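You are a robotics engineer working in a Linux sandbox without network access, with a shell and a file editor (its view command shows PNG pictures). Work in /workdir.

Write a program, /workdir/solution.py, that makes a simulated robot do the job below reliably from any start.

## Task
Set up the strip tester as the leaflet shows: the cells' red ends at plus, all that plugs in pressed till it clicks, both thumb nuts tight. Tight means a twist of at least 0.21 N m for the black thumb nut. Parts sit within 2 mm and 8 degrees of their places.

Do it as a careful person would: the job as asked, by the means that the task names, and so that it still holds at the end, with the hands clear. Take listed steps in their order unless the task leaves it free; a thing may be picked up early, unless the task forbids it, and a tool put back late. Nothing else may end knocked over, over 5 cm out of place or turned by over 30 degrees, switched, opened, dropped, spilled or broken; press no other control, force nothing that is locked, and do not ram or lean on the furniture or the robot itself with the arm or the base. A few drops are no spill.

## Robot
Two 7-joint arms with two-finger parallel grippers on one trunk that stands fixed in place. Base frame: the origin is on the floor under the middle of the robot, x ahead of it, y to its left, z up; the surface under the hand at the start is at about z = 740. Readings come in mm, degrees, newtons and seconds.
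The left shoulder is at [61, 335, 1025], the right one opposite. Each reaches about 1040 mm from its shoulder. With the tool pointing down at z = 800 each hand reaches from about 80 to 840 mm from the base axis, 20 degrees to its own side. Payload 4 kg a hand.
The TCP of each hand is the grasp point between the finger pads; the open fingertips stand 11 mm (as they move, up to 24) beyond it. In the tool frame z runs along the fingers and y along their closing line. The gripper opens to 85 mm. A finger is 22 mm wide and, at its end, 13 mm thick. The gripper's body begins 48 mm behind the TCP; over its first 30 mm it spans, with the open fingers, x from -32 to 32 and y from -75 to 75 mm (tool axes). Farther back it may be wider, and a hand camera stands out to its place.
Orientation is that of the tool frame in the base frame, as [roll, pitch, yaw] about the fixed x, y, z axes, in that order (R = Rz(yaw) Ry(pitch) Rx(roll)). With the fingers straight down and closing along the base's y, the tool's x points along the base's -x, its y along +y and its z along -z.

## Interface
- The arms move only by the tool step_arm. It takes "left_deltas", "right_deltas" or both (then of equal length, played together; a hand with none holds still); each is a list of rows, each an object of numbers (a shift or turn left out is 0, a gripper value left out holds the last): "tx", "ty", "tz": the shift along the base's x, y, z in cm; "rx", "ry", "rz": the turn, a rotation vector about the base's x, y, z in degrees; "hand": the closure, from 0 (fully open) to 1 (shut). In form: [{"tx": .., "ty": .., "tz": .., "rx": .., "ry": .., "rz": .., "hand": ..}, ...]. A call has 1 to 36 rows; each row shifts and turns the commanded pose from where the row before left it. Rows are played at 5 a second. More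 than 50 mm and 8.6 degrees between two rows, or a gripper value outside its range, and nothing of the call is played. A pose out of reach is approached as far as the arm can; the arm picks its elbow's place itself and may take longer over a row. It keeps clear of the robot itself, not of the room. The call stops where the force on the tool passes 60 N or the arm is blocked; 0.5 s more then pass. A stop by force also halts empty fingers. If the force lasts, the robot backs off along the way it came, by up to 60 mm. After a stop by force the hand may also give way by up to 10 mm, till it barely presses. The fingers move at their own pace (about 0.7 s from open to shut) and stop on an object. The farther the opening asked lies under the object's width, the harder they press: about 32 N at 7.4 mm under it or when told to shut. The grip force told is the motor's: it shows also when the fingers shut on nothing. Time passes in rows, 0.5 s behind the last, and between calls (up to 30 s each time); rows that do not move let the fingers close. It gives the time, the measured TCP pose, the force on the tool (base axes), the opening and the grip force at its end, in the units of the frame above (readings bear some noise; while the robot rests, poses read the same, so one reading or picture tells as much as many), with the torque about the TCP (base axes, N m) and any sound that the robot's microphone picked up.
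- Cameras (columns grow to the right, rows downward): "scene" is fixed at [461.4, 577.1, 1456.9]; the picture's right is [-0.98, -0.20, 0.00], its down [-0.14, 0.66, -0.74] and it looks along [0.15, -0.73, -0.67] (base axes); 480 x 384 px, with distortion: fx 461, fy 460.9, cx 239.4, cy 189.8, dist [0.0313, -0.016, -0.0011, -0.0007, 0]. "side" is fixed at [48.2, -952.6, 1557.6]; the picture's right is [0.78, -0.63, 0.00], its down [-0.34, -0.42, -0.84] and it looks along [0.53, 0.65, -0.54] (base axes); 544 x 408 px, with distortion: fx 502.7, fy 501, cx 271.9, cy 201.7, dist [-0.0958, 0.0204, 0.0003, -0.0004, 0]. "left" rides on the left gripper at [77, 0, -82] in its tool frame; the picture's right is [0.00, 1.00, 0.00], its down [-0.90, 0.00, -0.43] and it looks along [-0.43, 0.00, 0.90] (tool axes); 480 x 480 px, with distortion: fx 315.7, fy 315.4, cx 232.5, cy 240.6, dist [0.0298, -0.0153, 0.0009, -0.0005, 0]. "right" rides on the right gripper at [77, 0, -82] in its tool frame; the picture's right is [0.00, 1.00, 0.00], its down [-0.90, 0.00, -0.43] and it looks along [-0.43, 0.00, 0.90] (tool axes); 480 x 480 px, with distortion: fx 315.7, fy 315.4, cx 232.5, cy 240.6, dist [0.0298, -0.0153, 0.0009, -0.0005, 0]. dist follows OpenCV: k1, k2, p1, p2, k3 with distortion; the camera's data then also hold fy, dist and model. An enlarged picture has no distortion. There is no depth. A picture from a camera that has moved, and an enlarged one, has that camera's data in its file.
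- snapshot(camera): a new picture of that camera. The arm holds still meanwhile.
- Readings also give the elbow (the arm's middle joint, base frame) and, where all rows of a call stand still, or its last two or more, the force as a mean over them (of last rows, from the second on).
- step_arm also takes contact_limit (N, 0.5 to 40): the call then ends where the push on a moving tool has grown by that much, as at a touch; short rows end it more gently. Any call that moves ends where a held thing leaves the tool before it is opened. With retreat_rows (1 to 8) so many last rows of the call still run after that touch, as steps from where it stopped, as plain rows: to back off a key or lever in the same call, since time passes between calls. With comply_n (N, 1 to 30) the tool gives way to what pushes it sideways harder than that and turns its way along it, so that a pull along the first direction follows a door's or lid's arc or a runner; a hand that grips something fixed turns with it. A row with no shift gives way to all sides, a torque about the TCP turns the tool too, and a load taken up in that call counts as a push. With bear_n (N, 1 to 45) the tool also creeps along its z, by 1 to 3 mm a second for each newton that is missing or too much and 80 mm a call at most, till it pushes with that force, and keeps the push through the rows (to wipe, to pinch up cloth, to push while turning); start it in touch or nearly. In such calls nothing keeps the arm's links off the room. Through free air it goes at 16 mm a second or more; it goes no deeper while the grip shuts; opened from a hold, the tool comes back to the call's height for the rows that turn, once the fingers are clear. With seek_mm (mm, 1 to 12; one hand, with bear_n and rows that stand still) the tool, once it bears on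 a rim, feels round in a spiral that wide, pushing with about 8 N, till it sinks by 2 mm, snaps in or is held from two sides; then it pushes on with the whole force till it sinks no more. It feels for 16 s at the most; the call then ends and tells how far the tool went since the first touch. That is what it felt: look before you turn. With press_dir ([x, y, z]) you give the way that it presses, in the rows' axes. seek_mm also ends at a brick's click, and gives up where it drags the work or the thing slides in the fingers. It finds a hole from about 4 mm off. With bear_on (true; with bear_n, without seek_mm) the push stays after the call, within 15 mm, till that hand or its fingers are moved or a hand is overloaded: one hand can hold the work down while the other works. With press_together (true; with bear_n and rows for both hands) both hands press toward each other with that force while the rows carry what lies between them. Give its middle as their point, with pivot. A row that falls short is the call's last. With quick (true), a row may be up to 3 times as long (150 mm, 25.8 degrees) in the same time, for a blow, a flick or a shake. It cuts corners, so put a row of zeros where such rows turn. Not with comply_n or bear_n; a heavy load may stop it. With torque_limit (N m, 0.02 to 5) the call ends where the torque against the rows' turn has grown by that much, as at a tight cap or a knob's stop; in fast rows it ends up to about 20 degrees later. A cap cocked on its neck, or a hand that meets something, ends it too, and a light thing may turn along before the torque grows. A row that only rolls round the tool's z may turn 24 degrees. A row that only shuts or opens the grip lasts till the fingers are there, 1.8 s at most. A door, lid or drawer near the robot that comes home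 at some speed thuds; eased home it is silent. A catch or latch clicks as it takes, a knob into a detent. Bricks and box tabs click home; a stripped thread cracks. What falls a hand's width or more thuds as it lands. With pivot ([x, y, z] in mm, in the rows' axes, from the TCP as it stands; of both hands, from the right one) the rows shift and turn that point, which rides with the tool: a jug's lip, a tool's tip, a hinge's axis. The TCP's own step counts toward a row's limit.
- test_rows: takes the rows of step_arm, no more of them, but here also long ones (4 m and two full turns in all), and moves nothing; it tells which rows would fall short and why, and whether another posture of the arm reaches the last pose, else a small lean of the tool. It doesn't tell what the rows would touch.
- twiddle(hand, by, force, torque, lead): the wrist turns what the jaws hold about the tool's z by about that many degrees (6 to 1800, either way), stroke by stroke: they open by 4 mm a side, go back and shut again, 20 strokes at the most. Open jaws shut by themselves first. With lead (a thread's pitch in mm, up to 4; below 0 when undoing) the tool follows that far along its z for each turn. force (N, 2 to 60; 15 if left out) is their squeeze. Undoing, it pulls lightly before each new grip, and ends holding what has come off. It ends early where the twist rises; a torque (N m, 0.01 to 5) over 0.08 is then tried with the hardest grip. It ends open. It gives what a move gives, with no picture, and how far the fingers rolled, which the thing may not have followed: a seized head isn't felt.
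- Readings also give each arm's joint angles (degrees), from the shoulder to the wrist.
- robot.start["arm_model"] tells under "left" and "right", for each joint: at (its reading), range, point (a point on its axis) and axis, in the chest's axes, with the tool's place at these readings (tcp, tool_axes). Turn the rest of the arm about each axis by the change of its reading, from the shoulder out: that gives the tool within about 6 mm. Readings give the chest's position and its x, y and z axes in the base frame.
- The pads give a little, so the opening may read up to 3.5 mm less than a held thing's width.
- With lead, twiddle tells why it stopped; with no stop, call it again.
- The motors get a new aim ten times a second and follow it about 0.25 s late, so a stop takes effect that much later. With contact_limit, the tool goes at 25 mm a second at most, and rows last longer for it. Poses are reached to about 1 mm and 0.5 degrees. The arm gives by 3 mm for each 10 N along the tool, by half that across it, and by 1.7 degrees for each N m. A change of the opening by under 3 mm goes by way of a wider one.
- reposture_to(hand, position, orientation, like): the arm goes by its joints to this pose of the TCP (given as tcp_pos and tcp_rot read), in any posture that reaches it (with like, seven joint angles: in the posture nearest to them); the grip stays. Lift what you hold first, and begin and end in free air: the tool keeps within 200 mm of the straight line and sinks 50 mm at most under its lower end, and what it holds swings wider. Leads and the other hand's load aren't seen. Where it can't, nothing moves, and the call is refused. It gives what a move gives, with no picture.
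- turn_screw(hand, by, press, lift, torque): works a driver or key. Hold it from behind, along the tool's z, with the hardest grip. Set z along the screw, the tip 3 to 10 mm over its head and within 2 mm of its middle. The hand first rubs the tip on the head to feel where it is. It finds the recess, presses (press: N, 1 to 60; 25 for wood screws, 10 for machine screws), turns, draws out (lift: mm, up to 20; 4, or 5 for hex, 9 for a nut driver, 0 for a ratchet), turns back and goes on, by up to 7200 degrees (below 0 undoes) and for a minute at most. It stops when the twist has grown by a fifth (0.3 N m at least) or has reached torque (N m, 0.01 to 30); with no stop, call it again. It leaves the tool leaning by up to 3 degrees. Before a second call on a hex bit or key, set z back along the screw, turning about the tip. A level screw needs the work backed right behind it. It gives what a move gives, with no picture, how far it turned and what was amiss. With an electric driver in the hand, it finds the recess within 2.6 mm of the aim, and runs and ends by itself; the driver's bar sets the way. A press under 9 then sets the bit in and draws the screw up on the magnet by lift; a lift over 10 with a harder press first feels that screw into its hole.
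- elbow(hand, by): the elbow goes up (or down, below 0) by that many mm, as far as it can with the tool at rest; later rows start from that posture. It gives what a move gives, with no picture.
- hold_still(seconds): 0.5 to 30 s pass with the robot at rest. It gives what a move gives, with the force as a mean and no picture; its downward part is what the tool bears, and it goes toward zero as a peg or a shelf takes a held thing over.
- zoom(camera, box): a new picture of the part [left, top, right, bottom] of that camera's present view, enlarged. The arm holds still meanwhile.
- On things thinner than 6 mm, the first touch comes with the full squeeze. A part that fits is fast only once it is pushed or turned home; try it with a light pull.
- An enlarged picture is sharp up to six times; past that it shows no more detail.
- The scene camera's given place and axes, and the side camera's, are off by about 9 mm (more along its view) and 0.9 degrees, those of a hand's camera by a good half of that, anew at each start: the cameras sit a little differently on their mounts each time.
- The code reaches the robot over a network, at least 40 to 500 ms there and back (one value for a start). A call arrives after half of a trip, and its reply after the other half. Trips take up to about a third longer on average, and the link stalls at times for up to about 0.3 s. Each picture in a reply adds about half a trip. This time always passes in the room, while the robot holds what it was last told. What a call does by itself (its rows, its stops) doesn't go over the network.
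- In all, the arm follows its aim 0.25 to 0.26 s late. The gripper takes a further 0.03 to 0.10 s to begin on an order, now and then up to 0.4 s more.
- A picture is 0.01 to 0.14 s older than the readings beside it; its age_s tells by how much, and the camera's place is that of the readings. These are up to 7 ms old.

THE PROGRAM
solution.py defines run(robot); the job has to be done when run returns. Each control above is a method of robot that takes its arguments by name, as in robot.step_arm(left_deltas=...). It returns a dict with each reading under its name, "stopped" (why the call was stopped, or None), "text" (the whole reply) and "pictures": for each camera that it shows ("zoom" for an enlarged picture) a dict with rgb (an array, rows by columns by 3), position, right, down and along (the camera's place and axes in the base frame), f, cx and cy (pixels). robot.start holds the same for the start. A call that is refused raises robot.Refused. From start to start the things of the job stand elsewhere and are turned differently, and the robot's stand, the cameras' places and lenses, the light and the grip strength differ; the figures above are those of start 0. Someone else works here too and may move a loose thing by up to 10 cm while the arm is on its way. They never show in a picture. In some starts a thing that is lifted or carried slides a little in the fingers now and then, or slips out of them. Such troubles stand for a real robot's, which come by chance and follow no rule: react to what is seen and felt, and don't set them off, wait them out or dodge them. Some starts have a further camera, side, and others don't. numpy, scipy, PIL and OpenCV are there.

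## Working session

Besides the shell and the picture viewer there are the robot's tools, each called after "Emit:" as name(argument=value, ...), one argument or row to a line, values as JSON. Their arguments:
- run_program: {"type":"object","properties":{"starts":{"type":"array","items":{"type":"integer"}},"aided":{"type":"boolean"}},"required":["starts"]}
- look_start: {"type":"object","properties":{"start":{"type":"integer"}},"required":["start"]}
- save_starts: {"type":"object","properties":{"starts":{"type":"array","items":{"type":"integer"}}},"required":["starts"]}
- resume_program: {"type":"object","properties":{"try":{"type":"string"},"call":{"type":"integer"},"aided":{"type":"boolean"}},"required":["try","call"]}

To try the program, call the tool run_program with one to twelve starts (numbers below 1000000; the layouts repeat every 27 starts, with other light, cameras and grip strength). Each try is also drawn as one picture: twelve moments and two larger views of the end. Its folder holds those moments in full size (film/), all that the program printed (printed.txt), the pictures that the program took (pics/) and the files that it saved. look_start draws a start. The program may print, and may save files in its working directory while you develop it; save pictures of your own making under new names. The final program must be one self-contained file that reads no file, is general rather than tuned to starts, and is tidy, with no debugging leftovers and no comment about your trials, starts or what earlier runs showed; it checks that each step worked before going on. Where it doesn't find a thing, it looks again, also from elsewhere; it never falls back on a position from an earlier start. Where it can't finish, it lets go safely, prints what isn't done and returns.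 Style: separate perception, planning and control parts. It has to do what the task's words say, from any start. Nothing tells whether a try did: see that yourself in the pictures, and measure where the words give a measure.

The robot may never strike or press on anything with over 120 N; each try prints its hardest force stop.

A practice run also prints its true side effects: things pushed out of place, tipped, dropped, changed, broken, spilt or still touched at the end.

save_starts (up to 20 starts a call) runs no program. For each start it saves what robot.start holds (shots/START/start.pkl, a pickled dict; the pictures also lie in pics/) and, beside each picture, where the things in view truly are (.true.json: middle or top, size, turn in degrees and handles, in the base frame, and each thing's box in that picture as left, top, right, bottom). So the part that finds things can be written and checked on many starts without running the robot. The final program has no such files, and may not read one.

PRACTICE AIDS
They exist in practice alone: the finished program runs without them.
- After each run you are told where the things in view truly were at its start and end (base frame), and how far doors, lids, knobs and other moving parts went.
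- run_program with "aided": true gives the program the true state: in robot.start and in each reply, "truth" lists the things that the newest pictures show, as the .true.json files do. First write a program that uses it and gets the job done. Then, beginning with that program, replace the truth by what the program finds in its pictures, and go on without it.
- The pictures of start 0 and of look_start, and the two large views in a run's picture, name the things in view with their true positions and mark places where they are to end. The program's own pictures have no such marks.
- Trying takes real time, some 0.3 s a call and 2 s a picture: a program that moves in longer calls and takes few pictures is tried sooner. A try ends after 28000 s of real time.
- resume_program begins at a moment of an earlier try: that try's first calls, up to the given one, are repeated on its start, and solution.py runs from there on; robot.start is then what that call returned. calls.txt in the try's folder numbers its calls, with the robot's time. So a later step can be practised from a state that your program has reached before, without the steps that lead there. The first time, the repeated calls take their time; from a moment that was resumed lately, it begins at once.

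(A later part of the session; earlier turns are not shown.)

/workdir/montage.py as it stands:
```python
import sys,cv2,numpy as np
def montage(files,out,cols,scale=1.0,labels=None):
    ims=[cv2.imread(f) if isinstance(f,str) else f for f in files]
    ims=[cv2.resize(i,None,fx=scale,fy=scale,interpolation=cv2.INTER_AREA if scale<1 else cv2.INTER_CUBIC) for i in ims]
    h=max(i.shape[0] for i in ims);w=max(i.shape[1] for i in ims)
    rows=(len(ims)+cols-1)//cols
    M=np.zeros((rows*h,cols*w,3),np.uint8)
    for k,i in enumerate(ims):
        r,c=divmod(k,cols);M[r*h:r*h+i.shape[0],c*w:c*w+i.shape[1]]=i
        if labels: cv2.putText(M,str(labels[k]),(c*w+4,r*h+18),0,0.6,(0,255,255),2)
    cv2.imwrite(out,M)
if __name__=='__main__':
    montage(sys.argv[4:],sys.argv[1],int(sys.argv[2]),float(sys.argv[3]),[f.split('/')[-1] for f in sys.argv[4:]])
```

View /workdir/runs/003_start0/film.png

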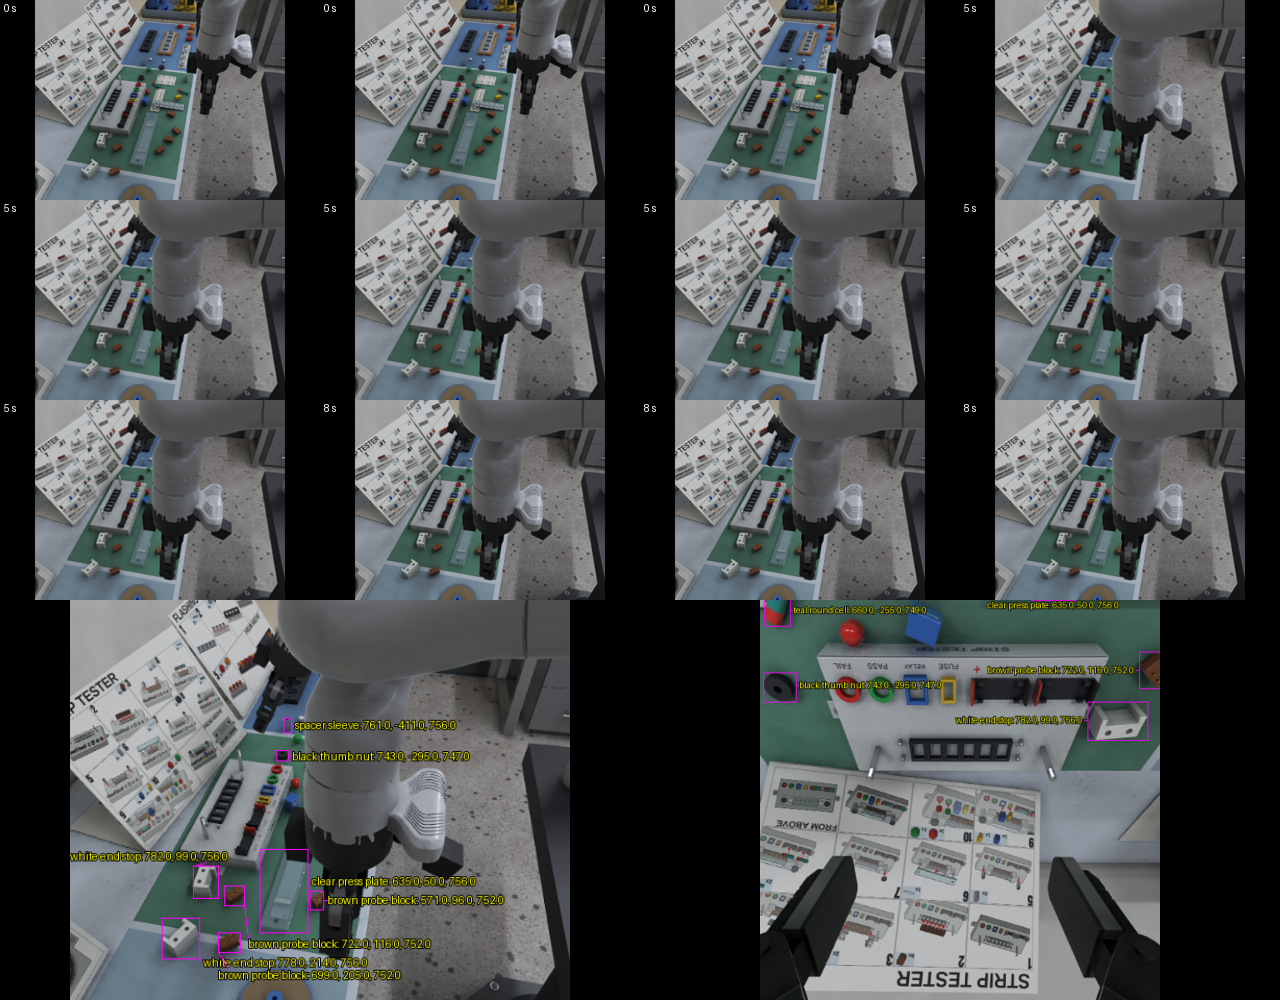

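```bash
cd /workdir; cat > solution.py <<'E'
import numpy as np, pickle
from scipy.spatial.transform import Rotation as Rot
def R_of(r): return Rot.from_euler('xyz',r,degrees=True).as_matrix()
def run(robot):
    st=robot.start
    def go(hand,p,R,grip=None):
        nonlocal st
        p0=np.array(st[hand+'_tcp_pos']);R0=R_of(st[hand+'_tcp_rot'])
        d=np.array(p)-p0; w=Rot.from_matrix(R@R0.T).as_rotvec(degrees=True)
        n=int(max(np.linalg.norm(d)/40,np.linalg.norm(w)/8,1))+1
        row=dict(tx=d[0]/n/10,ty=d[1]/n/10,tz=d[2]/n/10,rx=w[0]/n,ry=w[1]/n,rz=w[2]/n)
        if grip is not None: row['hand']=grip
        st=robot.step_arm(**{hand+'_deltas':[row]*n})
    D=R_of([180,0,180])
    go('right',[740,-190,1060],Rot.from_euler('y',-50,degrees=True).as_matrix()@D)
    s=robot.snapshot(camera='right')
    for r in range(3):
        for c in range(4):
            robot.zoom(camera='right',box=[60+c*85,20+r*85,60+c*85+110,20+r*85+110])
E
```

```text
(no output)
```

Emit:
run_program(
  starts=[0],
)

```text
start 0: the program ran to its end; ended at 6 s after 14 calls; force stops 0; side effects: none; picture: runs/004_start0/film.png
truly, at the start (base frame, mm): white end stop middle [778.0, 214.0, 756.0], turned 156.0 degrees; spacer sleeve middle [532.0, -312.0, 756.0], turned -16.0 degrees; white end stop middle [782.0, 99.0, 756.0], turned 6.0 degrees; spacer sleeve middle [761.0, -411.0, 756.0], turned -145.0 degrees; sample strip middle [580.0, -132.0, 750.0], turned -176.0 degrees; clear press plate middle [635.0, 50.0, 756.0], turned -90.0 degrees; brown probe block middle [571.0, 96.0, 752.0], turned 136.0 degrees; brown probe block middle [529.0, 0.0, 752.0], turned 50.0 degrees; brown probe block middle [548.0, 45.0, 752.0], turned -94.0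 degrees; brown probe block middle [722.0, 116.0, 752.0], turned -39.0 degrees; brown probe block middle [699.0, 205.0, 752.0], turned -53.0 degrees; brown probe block middle [562.0, -81.0, 752.0], turned 69.0 degrees; black thumb nut middle [743.0, -295.0, 747.0], turned -114.0 degrees; black thumb nut middle [664.0, -395.0, 747.0], turned 160.0 degrees; teal round cell middle [532.0, -234.0, 747.0], turned -21.0 degrees; teal round cell middle [660.0, -255.0, 749.0], turned -39.0 degrees
truly, at the end (base frame, mm): white end stop middle [778.0, 214.0, 756.0], turned 156.0 degrees; spacer sleeve middle [532.0, -312.0, 756.0], turned -16.0 degrees; white end stop middle [782.0, 99.0, 756.0], turned 6.0 degrees; spacer sleeve middle [761.0, -411.0, 756.0], turned -145.0 degrees; sample strip middle [580.0, -132.0, 750.0], turned -176.0 degrees; clear press plate middle [635.0, 50.0, 756.0], turned -90.0 degrees; brown probe block middle [571.0, 96.0, 752.0], turned 136.0 degrees; brown probe block middle [529.0, 0.0, 752.0], turned 50.0 degrees; brown probe block middle [548.0, 45.0, 752.0], turned -94.0 degrees; brown probe block middle [722.0, 116.0, 752.0], turned -39.0 degrees; brown probe block middle [699.0, 205.0, 752.0], turned -53.0 degrees; brown probe block middle [562.0, -81.0, 752.0], turned 69.0 degrees; black thumb nut middle [743.0, -295.0, 747.0], turned -114.0 degrees; black thumb nut middle [664.0, -395.0, 747.0], turned 160.0 degrees; teal round cell middle [532.0, -234.0, 747.0], turned -21.0 degrees; teal round cell middle [660.0, -255.0, 749.0], turned -39.0 degrees
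```

```bash
cd /workdir; ls runs/004_start0/pics; python3 -c "
from montage import *
import glob
f=sorted(glob.glob('runs/004_start0/pics/*zoom.png'))
ims=[cv2.imread(x)[::-1,::-1] for x in f][::-1]
montage(ims,'v/a.png',4,1.0)
"
```

```text
000_left.json
000_left.png
000_right.json
000_right.png
000_scene.json
000_scene.png
000_side.json
000_side.png
002_right.json
002_right.png
003_zoom.json
003_zoom.png
004_zoom.json
004_zoom.png
005_zoom.json
005_zoom.png
006_zoom.json
006_zoom.png
007_zoom.json
007_zoom.png
008_zoom.json
008_zoom.png
009_zoom.json
009_zoom.png
010_zoom.json
010_zoom.png
011_zoom.json
011_zoom.png
012_zoom.json
012_zoom.png
014_zoom.json
014_zoom.png
015_zoom.json
015_zoom.png
```

View /workdir/v/a.png

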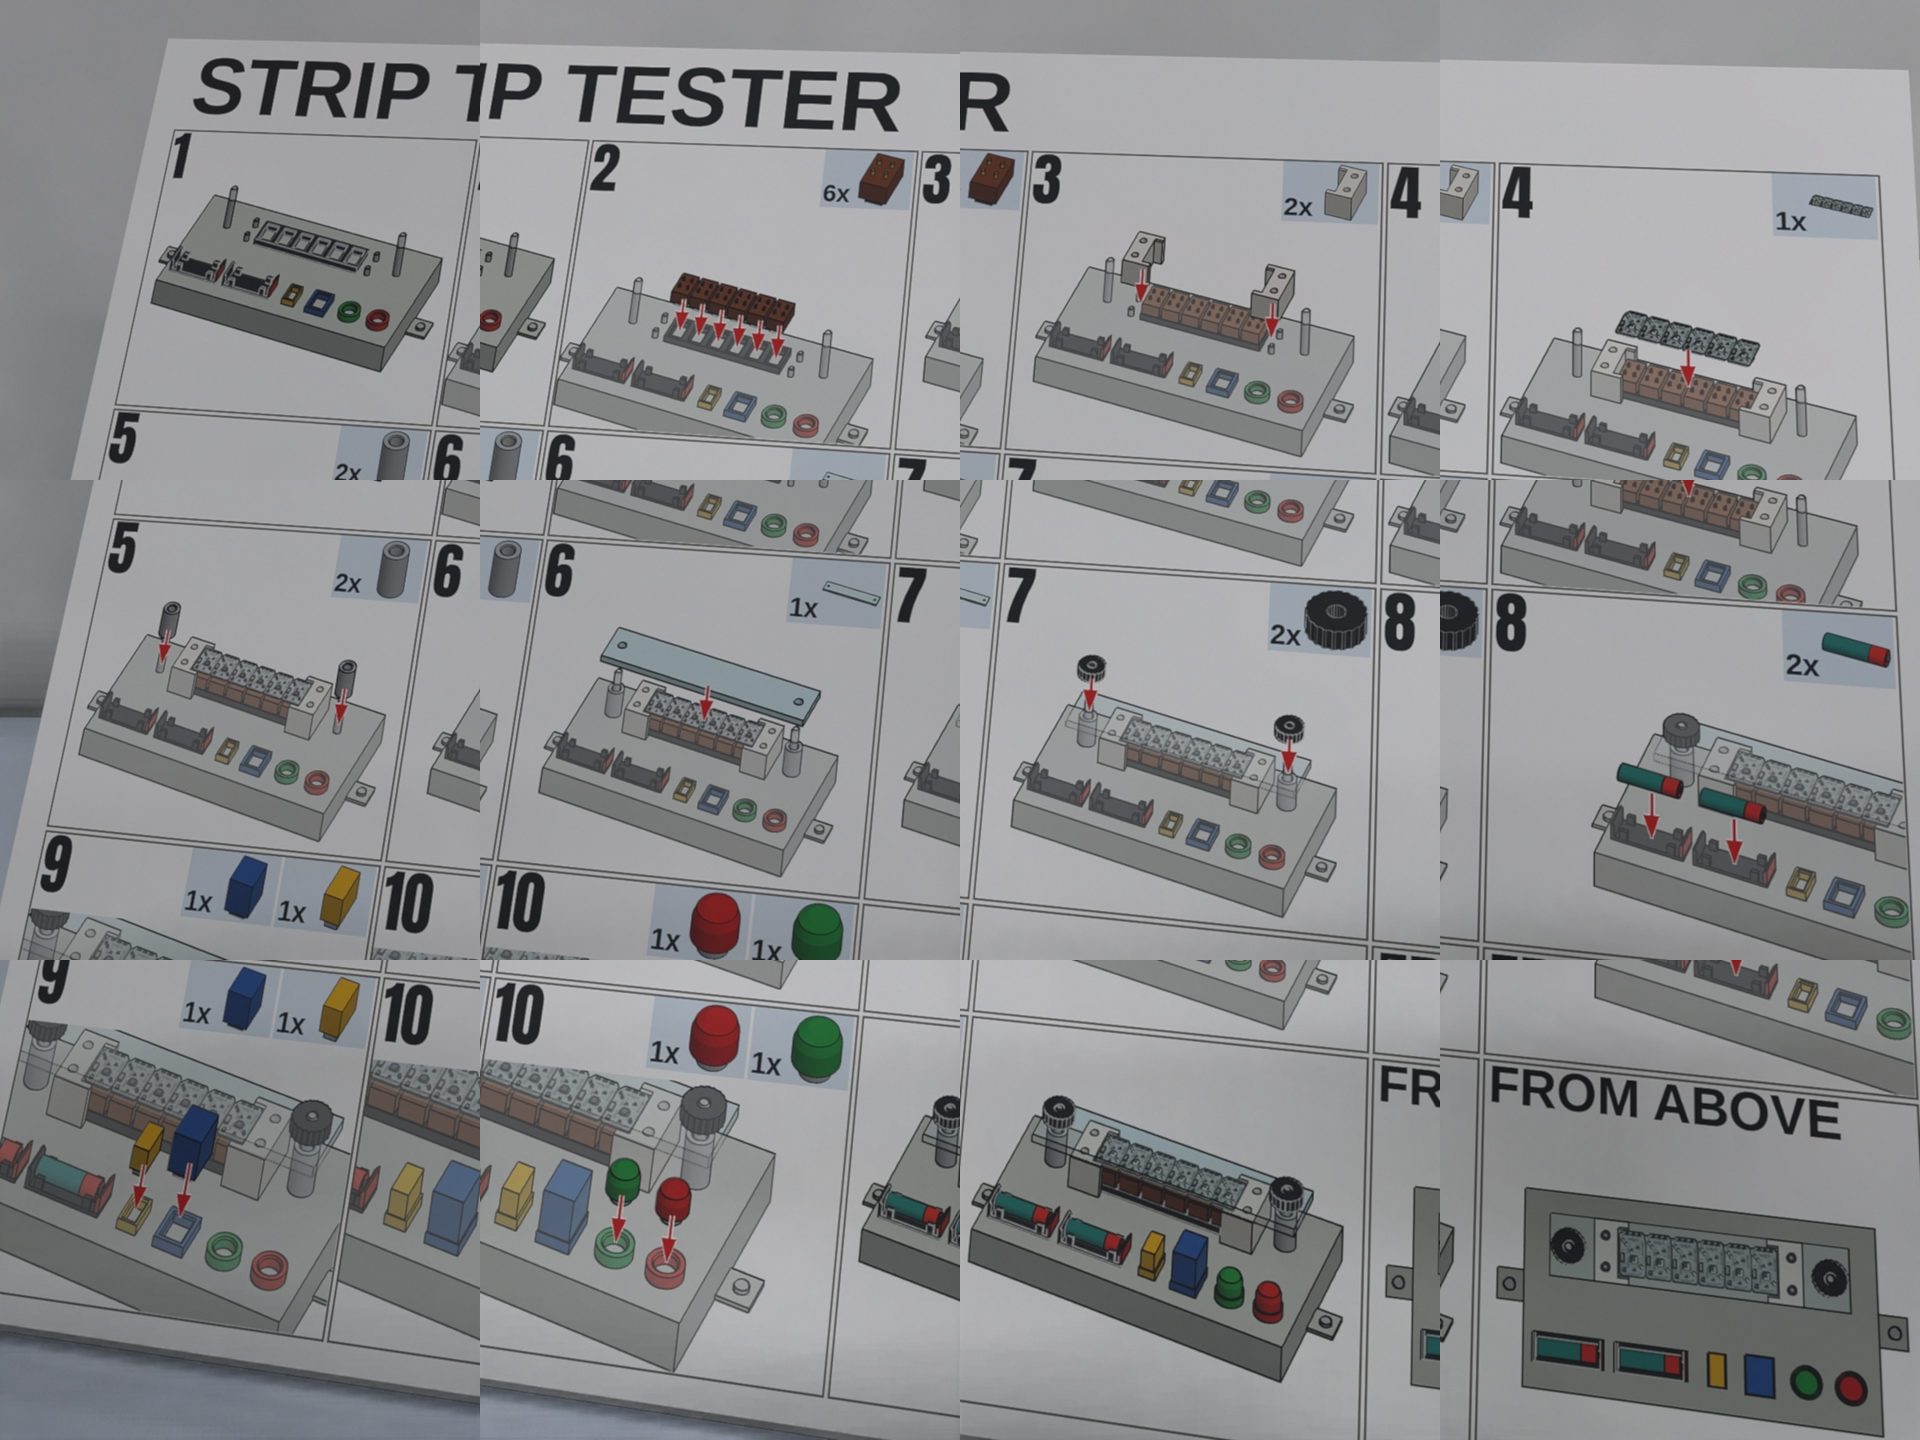

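```bash
cd /workdir; cat > truths.py <<'E'
import json,glob,numpy as np
def load(s):
    T={}
    for f in glob.glob(f'shots/{s}/pics/*.true.json'):
        for t in json.load(open(f))['things']:
            T[(t['name'],tuple(t['centre']))]=t
    return list(T.values())
if __name__=='__main__':
    A={}
    for s in range(27):
        L=load(s)
        print(s,len(L),end='; ')
        for t in L: A.setdefault(t['name'],[]).append((s,t))
    print()
    for n,L in A.items():
        C=np.array([t['centre'] for s,t in L])
        print(n,len(L),C.min(0),C.max(0),set(tuple(t['size']) for s,t in L),set(k for s,t in L for k in t))
        print('   tilts',[(s,t['tilt'],t['centre'][2]) for s,t in L if t['tilt']>0])
    for n in ['sample strip','clear press plate']:
        for s,t in A[n]: print(s,t['centre'],t['yaw'],t['tilt'],t['foot_top_z'])
E
python3 truths.py; python3 -c "
from truths import *
for s in (0,27,54,1,28): print(s,[(t['name'][:8],t['centre'][:2]) for t in load(s)][:5])
import pickle
for s in list(range(29))+[54]:
    d=pickle.load(open(f'shots/{s}/start.pkl','rb'))
    print(s,d['left_tcp_pos'],d['left_tcp_rot'],d['right_tcp_pos'],d['right_tcp_rot'],d['left_joint angles'][-1],d['right_joint angles'][-1],d['pictures']['left']['f'],d['pictures']['right']['f'],d['pictures']['left']['rgb'].shape,d['chest position'])
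"
```

```text
0 16; 1 16; 2 16; 3 16; 4 16; 5 16; 6 16; 7 16; 8 16; 9 16; 10 16; 11 16; 12 16; 13 16; 14 16; 15 16; 16 16; 17 16; 18 16; 19 16; 20 16; 21 16; 22 16; 23 16; 24 16; 25 16; 26 16; 
white end stop 54 [402.  40. 756.] [945. 459. 756.] {(28.0, 48.0, 32.0)} {'centre', 'foot_top_z', 'tilt', 'yaw', 'box', 'name', 'size'}
   tilts []
spacer sleeve 54 [ 263. -413.  756.] [859. 147. 756.] {(18.0, 17.0, 33.0)} {'centre', 'foot_top_z', 'tilt', 'yaw', 'box', 'name', 'size'}
   tilts []
sample strip 27 [ 335. -216.  745.] [616.  35. 755.] {(126.0, 34.0, 6.0)} {'centre', 'foot_top_z', 'tilt', 'yaw', 'box', 'name', 'size'}
   tilts [(0, 6, 750.0), (2, 12, 745.0), (9, 9, 752.0), (11, 9, 753.0), (14, 11, 755.0), (18, 11, 745.0), (22, 21, 750.0), (23, 15, 752.0), (25, 15, 753.0)]
clear press plate 27 [335.   0. 755.] [635. 297. 756.] {(238.0, 48.0, 8.0)} {'centre', 'foot_top_z', 'tilt', 'yaw', 'box', 'name', 'size'}
   tilts [(7, 27, 755.0)]
brown probe block 162 [ 241. -359.  752.] [812. 494. 752.] {(18.0, 30.0, 25.0)} {'centre', 'foot_top_z', 'tilt', 'yaw', 'box', 'name', 'size'}
   tilts []
black thumb nut 54 [ 410. -408.  747.] [913. -70. 747.] {(28.0, 28.0, 15.0)} {'centre', 'foot_top_z', 'tilt', 'yaw', 'box', 'name', 'size'}
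   tilts []
teal round cell 54 [ 300. -360.  747.] [701.  56. 751.] {(50.0, 14.0, 14.0)} {'centre', 'foot_top_z', 'tilt', 'yaw', 'box', 'name', 'size'}
   tilts [(0, 13, 749.0), (2, 3, 751.0), (3, 11, 751.0), (5, 3, 751.0), (5, 11, 747.0), (6, 3, 751.0), (6, 3, 751.0), (7, 14, 750.0), (8, 3, 751.0), (9, 3, 751.0), (10, 3, 751.0), (10, 3, 751.0), (11, 128, 747.0), (11, 3, 751.0), (12, 3, 751.0), (14, 3, 751.0), (14, 3, 751.0), (15, 3, 751.0), (16, 101, 747.0), (16, 3, 751.0), (19, 5, 749.0), (19, 3, 751.0), (21, 3, 751.0), (22, 3, 751.0), (22, 3, 751.0), (23, 3, 751.0), (25, 3, 751.0), (26, 11, 751.0)]
0 [580.0, -132.0, 750.0] -176.0 6 [740.0, 760.0]
1 [585.0, 35.0, 755.0] -90.0 0 [752.0, 758.0]
2 [616.0, -151.0, 745.0] 88.0 12 [739.0, 752.0]
3 [482.0, -116.0, 755.0] -89.0 0 [752.0, 758.0]
4 [483.0, -61.0, 755.0] -90.0 0 [752.0, 758.0]
5 [485.0, -65.0, 755.0] -90.0 0 [752.0, 758.0]
6 [335.0, -215.0, 755.0] -90.0 0 [752.0, 758.0]
7 [485.0, -15.0, 755.0] -90.0 0 [752.0, 758.0]
8 [535.0, -107.0, 755.0] -92.0 0 [752.0, 758.0]
9 [461.0, -66.0, 752.0] 30.0 9 [739.0, 765.0]
10 [585.0, -115.0, 755.0] -90.0 0 [752.0, 758.0]
11 [564.0, -131.0, 753.0] -5.0 9 [740.0, 766.0]
12 [485.0, -125.0, 755.0] -89.0 0 [752.0, 758.0]
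13 [536.0, -73.0, 755.0] -90.0 0 [752.0, 758.0]
14 [578.0, 29.0, 755.0] 16.0 11 [739.0, 771.0]
15 [585.0, 35.0, 755.0] -90.0 0 [752.0, 758.0]
16 [485.0, -165.0, 755.0] -90.0 0 [752.0, 758.0]
17 [585.0, 35.0, 755.0] -90.0 0 [752.0, 758.0]
18 [514.0, 15.0, 745.0] -88.0 11 [739.0, 752.0]
19 [583.0, 13.0, 755.0] -123.0 0 [752.0, 758.0]
20 [535.0, -68.0, 755.0] -86.0 0 [752.0, 758.0]
21 [585.0, -65.0, 755.0] -90.0 0 [752.0, 758.0]
22 [514.0, -125.0, 750.0] 99.0 21 [737.0, 762.0]
23 [499.0, -216.0, 752.0] 96.0 15 [738.0, 765.0]
24 [435.0, -15.0, 755.0] -90.0 0 [752.0, 758.0]
25 [550.0, -100.0, 753.0] 60.0 15 [737.0, 768.0]
26 [535.0, -15.0, 755.0] -90.0 0 [752.0, 758.0]
0 [635.0, 50.0, 756.0] -90.0 0 [752.0, 760.0]
1 [591.0, 297.0, 756.0] -94.0 0 [752.0, 760.0]
2 [585.0, 100.0, 756.0] -90.0 0 [752.0, 760.0]
3 [485.0, 100.0, 756.0] -90.0 0 [752.0, 760.0]
4 [485.0, 150.0, 756.0] -90.0 0 [752.0, 760.0]
5 [485.0, 150.0, 756.0] -90.0 0 [752.0, 760.0]
6 [335.0, 0.0, 756.0] -90.0 0 [752.0, 760.0]
7 [504.0, 230.0, 755.0] 90.0 27 [740.0, 769.0]
8 [535.0, 100.0, 756.0] -90.0 0 [752.0, 760.0]
9 [485.0, 200.0, 756.0] -90.0 0 [752.0, 760.0]
10 [585.0, 100.0, 756.0] -90.0 0 [752.0, 760.0]
11 [585.0, 61.0, 756.0] -91.0 0 [752.0, 760.0]
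12 [485.0, 100.0, 756.0] -90.0 0 [752.0, 760.0]
13 [535.0, 150.0, 756.0] -90.0 0 [752.0, 760.0]
14 [585.0, 250.0, 756.0] -90.0 0 [752.0, 760.0]
15 [585.0, 250.0, 756.0] -90.0 0 [752.0, 760.0]
16 [485.0, 50.0, 756.0] -90.0 0 [752.0, 760.0]
17 [585.0, 250.0, 756.0] -90.0 0 [752.0, 760.0]
18 [485.0, 250.0, 756.0] -90.0 0 [752.0, 760.0]
19 [585.0, 250.0, 756.0] -90.0 0 [752.0, 760.0]
20 [535.0, 150.0, 756.0] -90.0 0 [752.0, 760.0]
21 [598.0, 136.0, 756.0] -85.0 0 [752.0, 760.0]
22 [535.0, 100.0, 756.0] -90.0 0 [752.0, 760.0]
23 [535.0, 96.0, 756.0] -91.0 0 [752.0, 760.0]
24 [435.0, 200.0, 756.0] -90.0 0 [752.0, 760.0]
25 [535.0, 100.0, 756.0] -90.0 0 [752.0, 760.0]
26 [535.0, 200.0, 756.0] -90.0 0 [752.0, 760.0]
0 [('white en', [778.0, 214.0]), ('spacer s', [532.0, -312.0]), ('white en', [782.0, 99.0]), ('spacer s', [761.0, -411.0]), ('sample s', [580.0, -132.0])]
27 [('white en', [778.0, 214.0]), ('spacer s', [532.0, -312.0]), ('white en', [782.0, 99.0]), ('spacer s', [761.0, -411.0]), ('sample s', [580.0, -132.0])]
54 [('white en', [778.0, 214.0]), ('spacer s', [532.0, -312.0]), ('white en', [782.0, 99.0]), ('spacer s', [761.0, -411.0]), ('sample s', [580.0, -132.0])]
1 [('white en', [659.0, 312.0]), ('spacer s', [504.0, 147.0]), ('white en', [707.0, 456.0]), ('spacer s', [772.0, -248.0]), ('sample s', [585.0, 35.0])]
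28 [('white en', [659.0, 312.0]), ('spacer s', [504.0, 147.0]), ('white en', [707.0, 456.0]), ('spacer s', [772.0, -248.0]), ('sample s', [585.0, 35.0])]
0 [445.0, 115.6, 1039.6] [180.0, 0.0, -180.0] [488.7, -237.7, 1053.7] [180.0, 0.1, 179.9] 140.1 141.6 315.7 315.7 (480, 480, 3) [0.0, -0.1, 1024.9]
1 [475.6, 263.2, 1095.0] [180.0, 0.1, 180.0] [441.4, -129.0, 1044.0] [-180.0, 0.0, 180.0] 147.3 139.3 315.7 315.7 (480, 480, 3) [0.1, -0.1, 1024.8]
2 [408.9, 210.6, 1102.3] [-180.0, 0.0, -180.0] [424.7, -176.2, 1074.7] [179.9, 0.1, -180.0] 132.7 144.2 315.7 315.7 (480, 480, 3) [-0.1, 0.2, 1024.8]
3 [432.2, 156.9, 1089.3] [-180.0, 0.0, 180.0] [414.4, -199.4, 1092.3] [-180.0, 0.0, 180.0] 135.8 138.2 315.7 315.7 (480, 480, 3) [0.1, -0.1, 1024.7]
4 [437.4, 141.5, 1102.3] [180.0, 0.0, 180.0] [433.4, -153.6, 1059.5] [-180.0, 0.0, -180.0] 145.2 142.2 315.7 315.7 (480, 480, 3) [0.0, 0.1, 1024.8]
5 [419.3, 188.2, 1066.6] [-180.0, 0.0, -180.0] [525.9, -136.0, 1023.4] [179.9, 0.0, 180.0] 153.0 141.6 315.7 315.7 (480, 480, 3) [-0.0, 0.1, 1024.8]
6 [539.9, 61.5, 1067.7] [-180.0, 0.0, 180.0] [455.3, -296.8, 1076.8] [-180.0, 0.0, 180.0] 142.3 142.5 315.7 315.7 (480, 480, 3) [-0.1, 0.0, 1024.7]
7 [465.1, 281.0, 1074.7] [-180.0, 0.0, -180.0] [520.2, -157.0, 1032.8] [-180.0, 0.0, 180.0] 145.6 145.4 315.7 315.7 (480, 480, 3) [-0.0, -0.0, 1024.7]
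8 [422.2, 182.0, 1112.7] [-180.0, 0.0, -180.0] [496.0, -222.3, 1037.5] [-180.0, 0.0, -180.0] 152.9 148.5 315.7 315.7 (480, 480, 3) [-0.1, -0.1, 1024.8]
9 [484.5, 246.0, 1019.1] [-180.0, 0.0, 180.0] [508.0, -193.8, 1040.4] [-180.0, 0.0, 180.0] 151.1 145.5 315.7 315.7 (480, 480, 3) [-0.1, 0.1, 1024.8]
10 [436.6, 143.9, 1057.7] [180.0, 0.0, -180.0] [434.9, -149.1, 1051.9] [179.9, 0.1, 180.0] 144.9 142.2 315.7 315.7 (480, 480, 3) [0.0, 0.0, 1024.6]
11 [451.0, 89.9, 1047.7] [180.0, 0.0, 180.0] [550.7, -408.6, 1026.4] [180.0, 0.0, -180.0] 141.5 -150.6 315.7 315.7 (480, 480, 3) [0.0, 0.1, 1024.9]
12 [495.3, 223.4, 1061.4] [180.0, 0.0, 180.0] [493.0, -229.0, 1069.1] [180.0, 0.1, 179.9] 155.8 142.3 315.7 315.7 (480, 480, 3) [0.0, -0.1, 1024.9]
13 [421.6, 183.5, 1123.5] [180.0, 0.0, 180.0] [428.4, -167.2, 1070.4] [180.0, 0.0, -180.0] 149.7 141.6 315.7 315.7 (480, 480, 3) [0.1, -0.1, 1024.8]
14 [482.4, 360.0, 1082.4] [-180.0, 0.0, 180.0] [449.4, -97.0, 1053.3] [-180.0, 0.0, 180.0] -153.9 141.5 315.7 315.7 (480, 480, 3) [-0.1, -0.1, 1024.8]
15 [429.5, 333.4, 1093.7] [-180.0, 0.1, -180.0] [439.8, -134.2, 1124.6] [180.0, 0.0, 180.0] 137.3 144.8 315.7 315.7 (480, 480, 3) [-0.0, 0.1, 1024.9]
16 [447.3, 106.5, 1066.6] [-180.0, 0.0, 180.0] [508.9, -357.9, 1055.1] [180.0, 0.1, 180.0] 142.0 -153.1 315.7 315.7 (480, 480, 3) [0.0, -0.0, 1024.7]
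17 [481.1, 252.5, 1041.2] [180.0, 0.0, -180.0] [436.6, -143.8, 1065.3] [180.0, 0.0, -180.0] 153.3 141.2 315.7 315.7 (480, 480, 3) [0.1, 0.1, 1024.9]
18 [406.9, 360.4, 1120.9] [180.0, 0.1, 180.0] [455.3, -64.8, 1087.9] [179.9, 0.0, 179.9] 152.5 140.2 315.7 315.7 (480, 480, 3) [0.1, -0.2, 1024.7]
19 [488.6, 237.9, 1040.1] [-180.0, 0.0, 180.0] [433.4, -153.2, 1119.9] [-180.0, 0.0, -180.0] 158.5 146.0 315.7 315.7 (480, 480, 3) [0.2, -0.0, 1024.9]
20 [477.0, 260.1, 1080.9] [-180.0, 0.0, 180.0] [509.5, -188.8, 1031.4] [180.0, 0.0, -180.0] 164.6 143.9 315.7 315.7 (480, 480, 3) [-0.0, 0.1, 1024.8]
21 [478.9, 257.7, 1032.8] [-180.0, 0.1, -179.9] [418.4, -191.3, 1085.8] [179.9, 0.1, 180.0] 126.0 147.3 315.7 315.7 (480, 480, 3) [-0.1, 0.0, 1024.8]
22 [433.8, 152.2, 1082.5] [-180.0, 0.0, 180.0] [488.4, -238.7, 1018.7] [180.0, 0.1, 179.9] 146.6 142.6 315.7 315.7 (480, 480, 3) [0.1, 0.1, 1024.8]
23 [488.3, 238.4, 1065.2] [-180.0, 0.0, -180.0] [469.5, -274.1, 1070.7] [-180.0, 0.0, 179.9] 158.7 139.6 315.7 315.7 (480, 480, 3) [-0.1, 0.2, 1024.8]
24 [428.0, 335.3, 1064.2] [180.0, 0.1, -179.9] [455.5, -63.8, 1082.2] [179.9, 0.0, -180.0] 144.9 143.3 315.7 315.7 (480, 480, 3) [-0.0, 0.1, 1024.8]
25 [429.4, 164.2, 1094.9] [-180.0, 0.0, 180.0] [468.5, -275.7, 1040.1] [180.0, 0.0, -180.0] 146.3 141.6 315.7 315.7 (480, 480, 3) [-0.1, -0.1, 1024.6]
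26 [471.9, 269.3, 1040.5] [180.0, 0.0, -180.0] [502.4, -207.4, 1042.4] [-180.0, 0.0, 180.0] 140.1 143.5 315.7 315.7 (480, 480, 3) [-0.0, 0.0, 1024.7]
27 [438.2, 139.4, 1090.0] [180.0, 0.0, -180.0] [491.7, -231.8, 1065.9] [-180.0, 0.0, 180.0] 145.7 143.0 315.7 315.7 (480, 480, 3) [-0.1, 0.1, 1024.9]
28 [499.8, 213.1, 1054.1] [180.0, 0.0, 180.0] [489.3, -236.9, 1069.8] [180.0, 0.1, 179.9] 153.6 141.4 315.7 315.7 (480, 480, 3) [-0.1, 0.0, 1024.7]
54 [451.3, 87.9, 1038.4] [180.0, 0.0, 180.0] [486.8, -241.7, 1035.6] [180.0, 0.1, 179.9] 139.3 143.2 315.7 315.7 (480, 480, 3) [0.1, 0.0, 1024.8]
```

```bash
cd /workdir; cat > exlib.py <<'E'
import numpy as np, pickle, time
from scipy.spatial.transform import Rotation as Rot
def R_of(r): return Rot.from_euler('xyz',r,degrees=True).as_matrix()
D=R_of([180,0,180])
def ori(yaw,pitch=0): return Rot.from_euler('z',yaw,degrees=True).as_matrix()@Rot.from_euler('y',pitch,degrees=True).as_matrix()@D
class X:
    def __init__(s,robot):
        s.r=robot;s.st=robot.start;s.log=[]
    def pose(s,h): return np.array(s.st[h+'_tcp_pos']),R_of(s.st[h+'_tcp_rot'])
    def go(s,hand,p,R,grip=None,**kw):
        p0,R0=s.pose(hand)
        d=np.array(p)-p0; w=Rot.from_matrix(R@R0.T).as_rotvec(degrees=True)
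        n=int(max(np.linalg.norm(d)/40,np.linalg.norm(w)/8,1))+1
        row=dict(tx=d[0]/n/10,ty=d[1]/n/10,tz=d[2]/n/10,rx=w[0]/n,ry=w[1]/n,rz=w[2]/n)
        if grip is not None: row['hand']=grip
        s.st=s.r.step_arm(**{hand+'_deltas':[row]*n},**kw)
        p1,R1=s.pose(hand)
        print(hand,'err',np.round(p1-p,1),np.round(Rot.from_matrix(R1@R.T).as_rotvec(degrees=True),1),s.st[hand+'_joint angles'],s.st['stopped'])
    def zoom(s,hand,P,rad,tag=''):
        p,R=s.pose(hand)
        c=p+R@np.array([76.5,0,-81.5]);A=R@np.array([[0,1,0],[-.903,0,-.43],[-.43,0,.903]]).T
        q=A.T@(np.array(P)-c);u=232.5+315.7*q[0]/q[2];v=240.6+315.4*q[1]/q[2];r=max(315*rad/q[2],20)
        box=[int(max(0,u-r)),int(max(0,v-r)),int(min(480,u+r)),int(min(480,v+r))]
        z=s.r.zoom(camera=hand,box=box)
        s.log.append(dict(tag=tag,hand=hand,p=p,R=R,pic=z['pictures']['zoom'],box=box,truth=z.get('truth')))
        return z
    def snap(s,hand,tag=''):
        p,R=s.pose(hand)
        z=s.r.snapshot(camera=hand)
        s.log.append(dict(tag=tag,hand=hand,p=p,R=R,pic=z['pictures'][hand],truth=z.get('truth')))
    def aim(s,hand,P,yaw,dist,pitch=0,ang=10):
        # camera ray ang degrees from the tool's z hits P
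        R=ori(yaw,pitch);a=np.radians(ang)
        q=np.array([76.5,0,-81.5])+dist*np.array([-np.sin(a),0,np.cos(a)])
        s.go(hand,np.array(P)-R@q,R)
    def save(s,n='log.pkl'): pickle.dump(s.log,open(n,'wb'))
E
cat exlib.py > solution.py; cat >> solution.py <<'E'
def run(robot):
    x=X(robot)
    T=[750,-80,770]
    for yaw,ang in [(0,0),(0,20),(45,15),(90,15),(-20,15)]:
        x.aim('right',T,yaw,260,0,ang)
        x.snap('right',f'y{yaw}a{ang}')
        x.zoom('right',T,160,f'y{yaw}a{ang}')
        if ang==0 or yaw==90:
            for dx in (-40,35):
                for dy in (-90,0,90):
                    x.zoom('right',np.array(T)+[dx,dy,0],55,f'y{yaw}a{ang}')
    x.go('right',[450,-300,1000],ori(0))
    x.aim('left',[571,96,752],0,180,0,15)
    x.snap('left');x.zoom('left',[571,96,752],28,'block')
    x.aim('left',[782,99,752],0,200,0,15)
    x.snap('left');x.zoom('left',[782,99,756],35,'stop');x.zoom('left',[778,214,756],35,'stop')
    x.aim('left',[635,50,752],0,220,0,15)
    x.snap('left');x.zoom('left',[635,50,756],130,'plate');x.zoom('left',[635,140,756],40,'plate')
    x.go('left',[450,300,1000],ori(0))
    x.aim('right',[580,-132,750],0,200,0,15)
    x.snap('right');x.zoom('right',[580,-132,750],80,'strip');x.zoom('right',[560,-132,750],30,'strip');x.zoom('right',[555,-185,750],25,'fuse')
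    x.aim('right',[620,-280,750],0,200,0,15)
    x.snap('right');x.zoom('right',[532,-312,756],25,'sleeve');x.zoom('right',[532,-234,747],35,'cell');x.zoom('right',[620,-290,747],70,'holder');x.zoom('right',[664,-395,747],25,'nut')
    x.save()
E
```

```text
(no output)
```

Emit:
run_program(
  starts=[0],
  aided=true,
)

```text
start 0: the program ran to its end; ended at 40 s after 51 calls; force stops 0; side effects: none; picture: runs/005_start0/film.png
truly, at the start (base frame, mm): white end stop middle [778.0, 214.0, 756.0], turned 156.0 degrees; spacer sleeve middle [532.0, -312.0, 756.0], turned -16.0 degrees; white end stop middle [782.0, 99.0, 756.0], turned 6.0 degrees; spacer sleeve middle [761.0, -411.0, 756.0], turned -145.0 degrees; sample strip middle [580.0, -132.0, 750.0], turned -176.0 degrees; clear press plate middle [635.0, 50.0, 756.0], turned -90.0 degrees; brown probe block middle [571.0, 96.0, 752.0], turned 136.0 degrees; brown probe block middle [529.0, 0.0, 752.0], turned 50.0 degrees; brown probe block middle [548.0, 45.0, 752.0], turned -94.0 degrees; brown probe block middle [722.0, 116.0, 752.0], turned -39.0 degrees; brown probe block middle [699.0, 205.0, 752.0], turned -53.0 degrees; brown probe block middle [562.0, -81.0, 752.0], turned 69.0 degrees; black thumb nut middle [743.0, -295.0, 747.0], turned -114.0 degrees; black thumb nut middle [664.0, -395.0, 747.0], turned 160.0 degrees; teal round cell middle [532.0, -234.0, 747.0], turned -21.0 degrees; teal round cell middle [660.0, -255.0, 749.0], turned -39.0 degrees
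truly, at the end (base frame, mm): white end stop middle [778.0, 214.0, 756.0], turned 156.0 degrees; spacer sleeve middle [532.0, -312.0, 756.0], turned -16.0 degrees; white end stop middle [782.0, 99.0, 756.0], turned 6.0 degrees; spacer sleeve middle [761.0, -411.0, 756.0], turned -145.0 degrees; sample strip middle [580.0, -132.0, 750.0], turned -176.0 degrees; clear press plate middle [635.0, 50.0, 756.0], turned -90.0 degrees; brown probe block middle [571.0, 96.0, 752.0], turned 136.0 degrees; brown probe block middle [529.0, 0.0, 752.0], turned 50.0 degrees; brown probe block middle [548.0, 45.0, 752.0], turned -94.0 degrees; brown probe block middle [722.0, 116.0, 752.0], turned -39.0 degrees; brown probe block middle [699.0, 205.0, 752.0], turned -53.0 degrees; brown probe block middle [562.0, -81.0, 752.0], turned 69.0 degrees; black thumb nut middle [743.0, -295.0, 747.0], turned -114.0 degrees; black thumb nut middle [664.0, -395.0, 747.0], turned 160.0 degrees; teal round cell middle [532.0, -234.0, 747.0], turned -21.0 degrees; teal round cell middle [660.0, -255.0, 749.0], turned -39.0 degrees
right err [-110.2  -51.4   33.8] [ 0.1 -0.1  0. ] [16.5, 69.0, -46.8, 1.6, 46.4, 109.8, 162.2] None
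right err [-18.9 -43.9  40. ] [ 0.1 -0.6 -0.1] [15.5, 68.4, -47.2, 6.3, 45.8, 106.7, 159.6] None
right err [-36.2 -46.4  30.5] [  0.5  -0.6 -41.2] [16.6, 69.3, -46.9, 3.7, 46.0, 107.3, 164.3] None
right err [-27.3 -41.9  24.7] [  0.8  -0.9 -77. ] [18.0, 70.4, -35.8, 1.2, 35.9, 107.6, 174.3] None
right err [-35.7 -30.3  23.7] [ 0.  -1.  32.1] [17.7, 70.3, -36.0, 1.7, 35.7, 107.3, 173.3] None
right err [0.9 1.  1.1] [0.3 0.  0.4] [-31.0, 20.2, -47.3, 97.7, 15.5, 68.9, 160.2] None
left err [1.4 0.6 0.3] [ 0.   0.1 -0.1] [10.6, 51.4, -26.1, 69.4, 22.4, 64.2, 142.2] None
left err [-60.9   0.1  -5.8] [-0.1 -0.5 -0. ] [18.0, 77.9, -23.6, 3.3, 23.4, 98.5, 160.6] None
left err [1.1 0.  0.9] [-0.1 -0.4  0.1] [16.8, 58.3, -25.4, 45.6, 22.0, 79.2, 144.9] None
left err [ 0.2  0.6 -1. ] [-0.1  0.3 -0.1] [-22.1, 17.6, -34.2, 98.0, 10.4, 67.9, 165.2] None
right err [ 0.1 -0.6  0.3] [-0.  -0.2 -0.2] [2.3, 51.1, -36.4, 71.5, 30.3, 66.6, 139.7] None
right err [-0.3  1.5 -1.1] [-0.1  0.3 -0.2] [-12.2, 52.5, -37.0, 68.8, 30.9, 68.5, 154.9] None
```

```bash
cd /workdir; ls runs/005_start0; python3 -c "
from montage import *
import pickle
L=pickle.load(open('runs/005_start0/log.pkl','rb'))
for i,l in enumerate(L): print(i,l['tag'],l['p'],l.get('box'),l['pic']['rgb'].shape,l['pic']['f'],[t['name'] for t in l['truth'] if t['name'].split()[0] not in ('white','spacer','sample','clear','brown','black','teal')])
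montage([L[i]['pic']['rgb'][:,:,::-1] for i in range(0,12)],'v/a.png',4,1.0,list(range(12)))
montage([L[i]['pic']['rgb'][:,:,::-1] for i in range(22,len(L))],'v/b.png',4,1.0,list(range(22,50)))
"
```

```text
calls.txt
film
film.png
log.pkl
pics
printed.txt
solution.py
0 y0a0 [ 716.3 -131.4  982.3] None (480, 480, 3) 315.7 []
1 y0a0 [ 716.3 -131.4  982.3] [122, 51, 445, 374] (480, 480, 3) 472.0 []
2 y0a0 [ 716.3 -131.4  982.3] [132, 114, 249, 231] (480, 480, 3) 1298.1 []
3 y0a0 [ 716.3 -131.4  982.3] [228, 114, 345, 231] (480, 480, 3) 1298.1 []
4 y0a0 [ 716.3 -131.4  982.3] [324, 114, 441, 231] (480, 480, 3) 1299.9 []
5 y0a0 [ 716.3 -131.4  982.3] [142, 191, 247, 297] (480, 480, 3) 1429.5 []
6 y0a0 [ 716.3 -131.4  982.3] [228, 191, 334, 297] (480, 480, 3) 1429.5 []
7 y0a0 [ 716.3 -131.4  982.3] [315, 191, 421, 297] (480, 480, 3) 1431.8 []
8 y0a20 [ 718.7 -123.9  972.8] None (480, 480, 3) 315.7 []
9 y0a20 [ 718.7 -123.9  972.8] [111, 45, 444, 379] (480, 480, 3) 456.5 []
10 y45a15 [ 720.3 -119.9  970.1] None (480, 480, 3) 315.7 []
11 y45a15 [ 720.3 -119.9  970.1] [103, 46, 439, 381] (480, 480, 3) 454.3 []
12 y90a15 [ 722.7 -112.7  964.3] None (480, 480, 3) 315.7 []
13 y90a15 [ 722.7 -112.7  964.3] [90, 46, 431, 387] (480, 480, 3) 447.1 []
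14 y90a15 [ 722.7 -112.7  964.3] [106, 87, 235, 216] (480, 480, 3) 1179.6 []
15 y90a15 [ 722.7 -112.7  964.3] [210, 113, 335, 237] (480, 480, 3) 1214.7 []
16 y90a15 [ 722.7 -112.7  964.3] [307, 137, 428, 258] (480, 480, 3) 1255.4 []
17 y90a15 [ 722.7 -112.7  964.3] [102, 172, 217, 287] (480, 480, 3) 1317.7 []
18 y90a15 [ 722.7 -112.7  964.3] [195, 193, 307, 304] (480, 480, 3) 1354.6 []
19 y90a15 [ 722.7 -112.7  964.3] [283, 212, 391, 320] (480, 480, 3) 1404.3 []
20 y-20a15 [ 723.  -113.4  963.3] None (480, 480, 3) 315.7 []
21 y-20a15 [ 723.  -113.4  963.3] [89, 45, 432, 387] (480, 480, 3) 445.0 []
22  [602.3  96.6 844.7] None (480, 480, 3) 315.7 []
23 block [602.3  96.6 844.7] [181, 130, 281, 229] (480, 480, 3) 1517.0 []
24  [745.8  99.1 857.9] None (480, 480, 3) 315.7 []
25 stop [745.8  99.1 857.9] [181, 221, 284, 324] (480, 480, 3) 1473.1 []
26 stop [745.8  99.1 857.9] [351, 216, 455, 320] (480, 480, 3) 1462.6 []
27  [655.7  50.  883.9] None (480, 480, 3) 315.7 []
28 plate [655.7  50.  883.9] [40, 0, 425, 373] (480, 480, 3) 397.1 []
29 plate [655.7  50.  883.9] [307, 121, 425, 240] (480, 480, 3) 1277.3 []
30  [ 604.8 -132.6  862. ] None (480, 480, 3) 315.7 []
31 strip [ 604.8 -132.6  862. ] [105, 53, 361, 309] (480, 480, 3) 594.6 []
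32 strip [ 604.8 -132.6  862. ] [182, 98, 283, 198] (480, 480, 3) 1502.0 []
33 fuse [ 604.8 -132.6  862. ] [100, 97, 185, 182] (480, 480, 3) 1789.0 []
34  [ 644.4 -278.5  860.6] None (480, 480, 3) 315.7 []
35 sleeve [ 644.4 -278.5  860.6] [111, 0, 214, 61] (480, 480, 3) 1486.2 []
36 cell [ 644.4 -278.5  860.6] [250, 0, 387, 81] (480, 480, 3) 1116.5 []
37 holder [ 644.4 -278.5  860.6] [103, 72, 325, 293] (480, 480, 3) 685.4 []
38 nut [ 644.4 -278.5  860.6] [28, 209, 100, 282] (480, 480, 3) 2085.8 []
```

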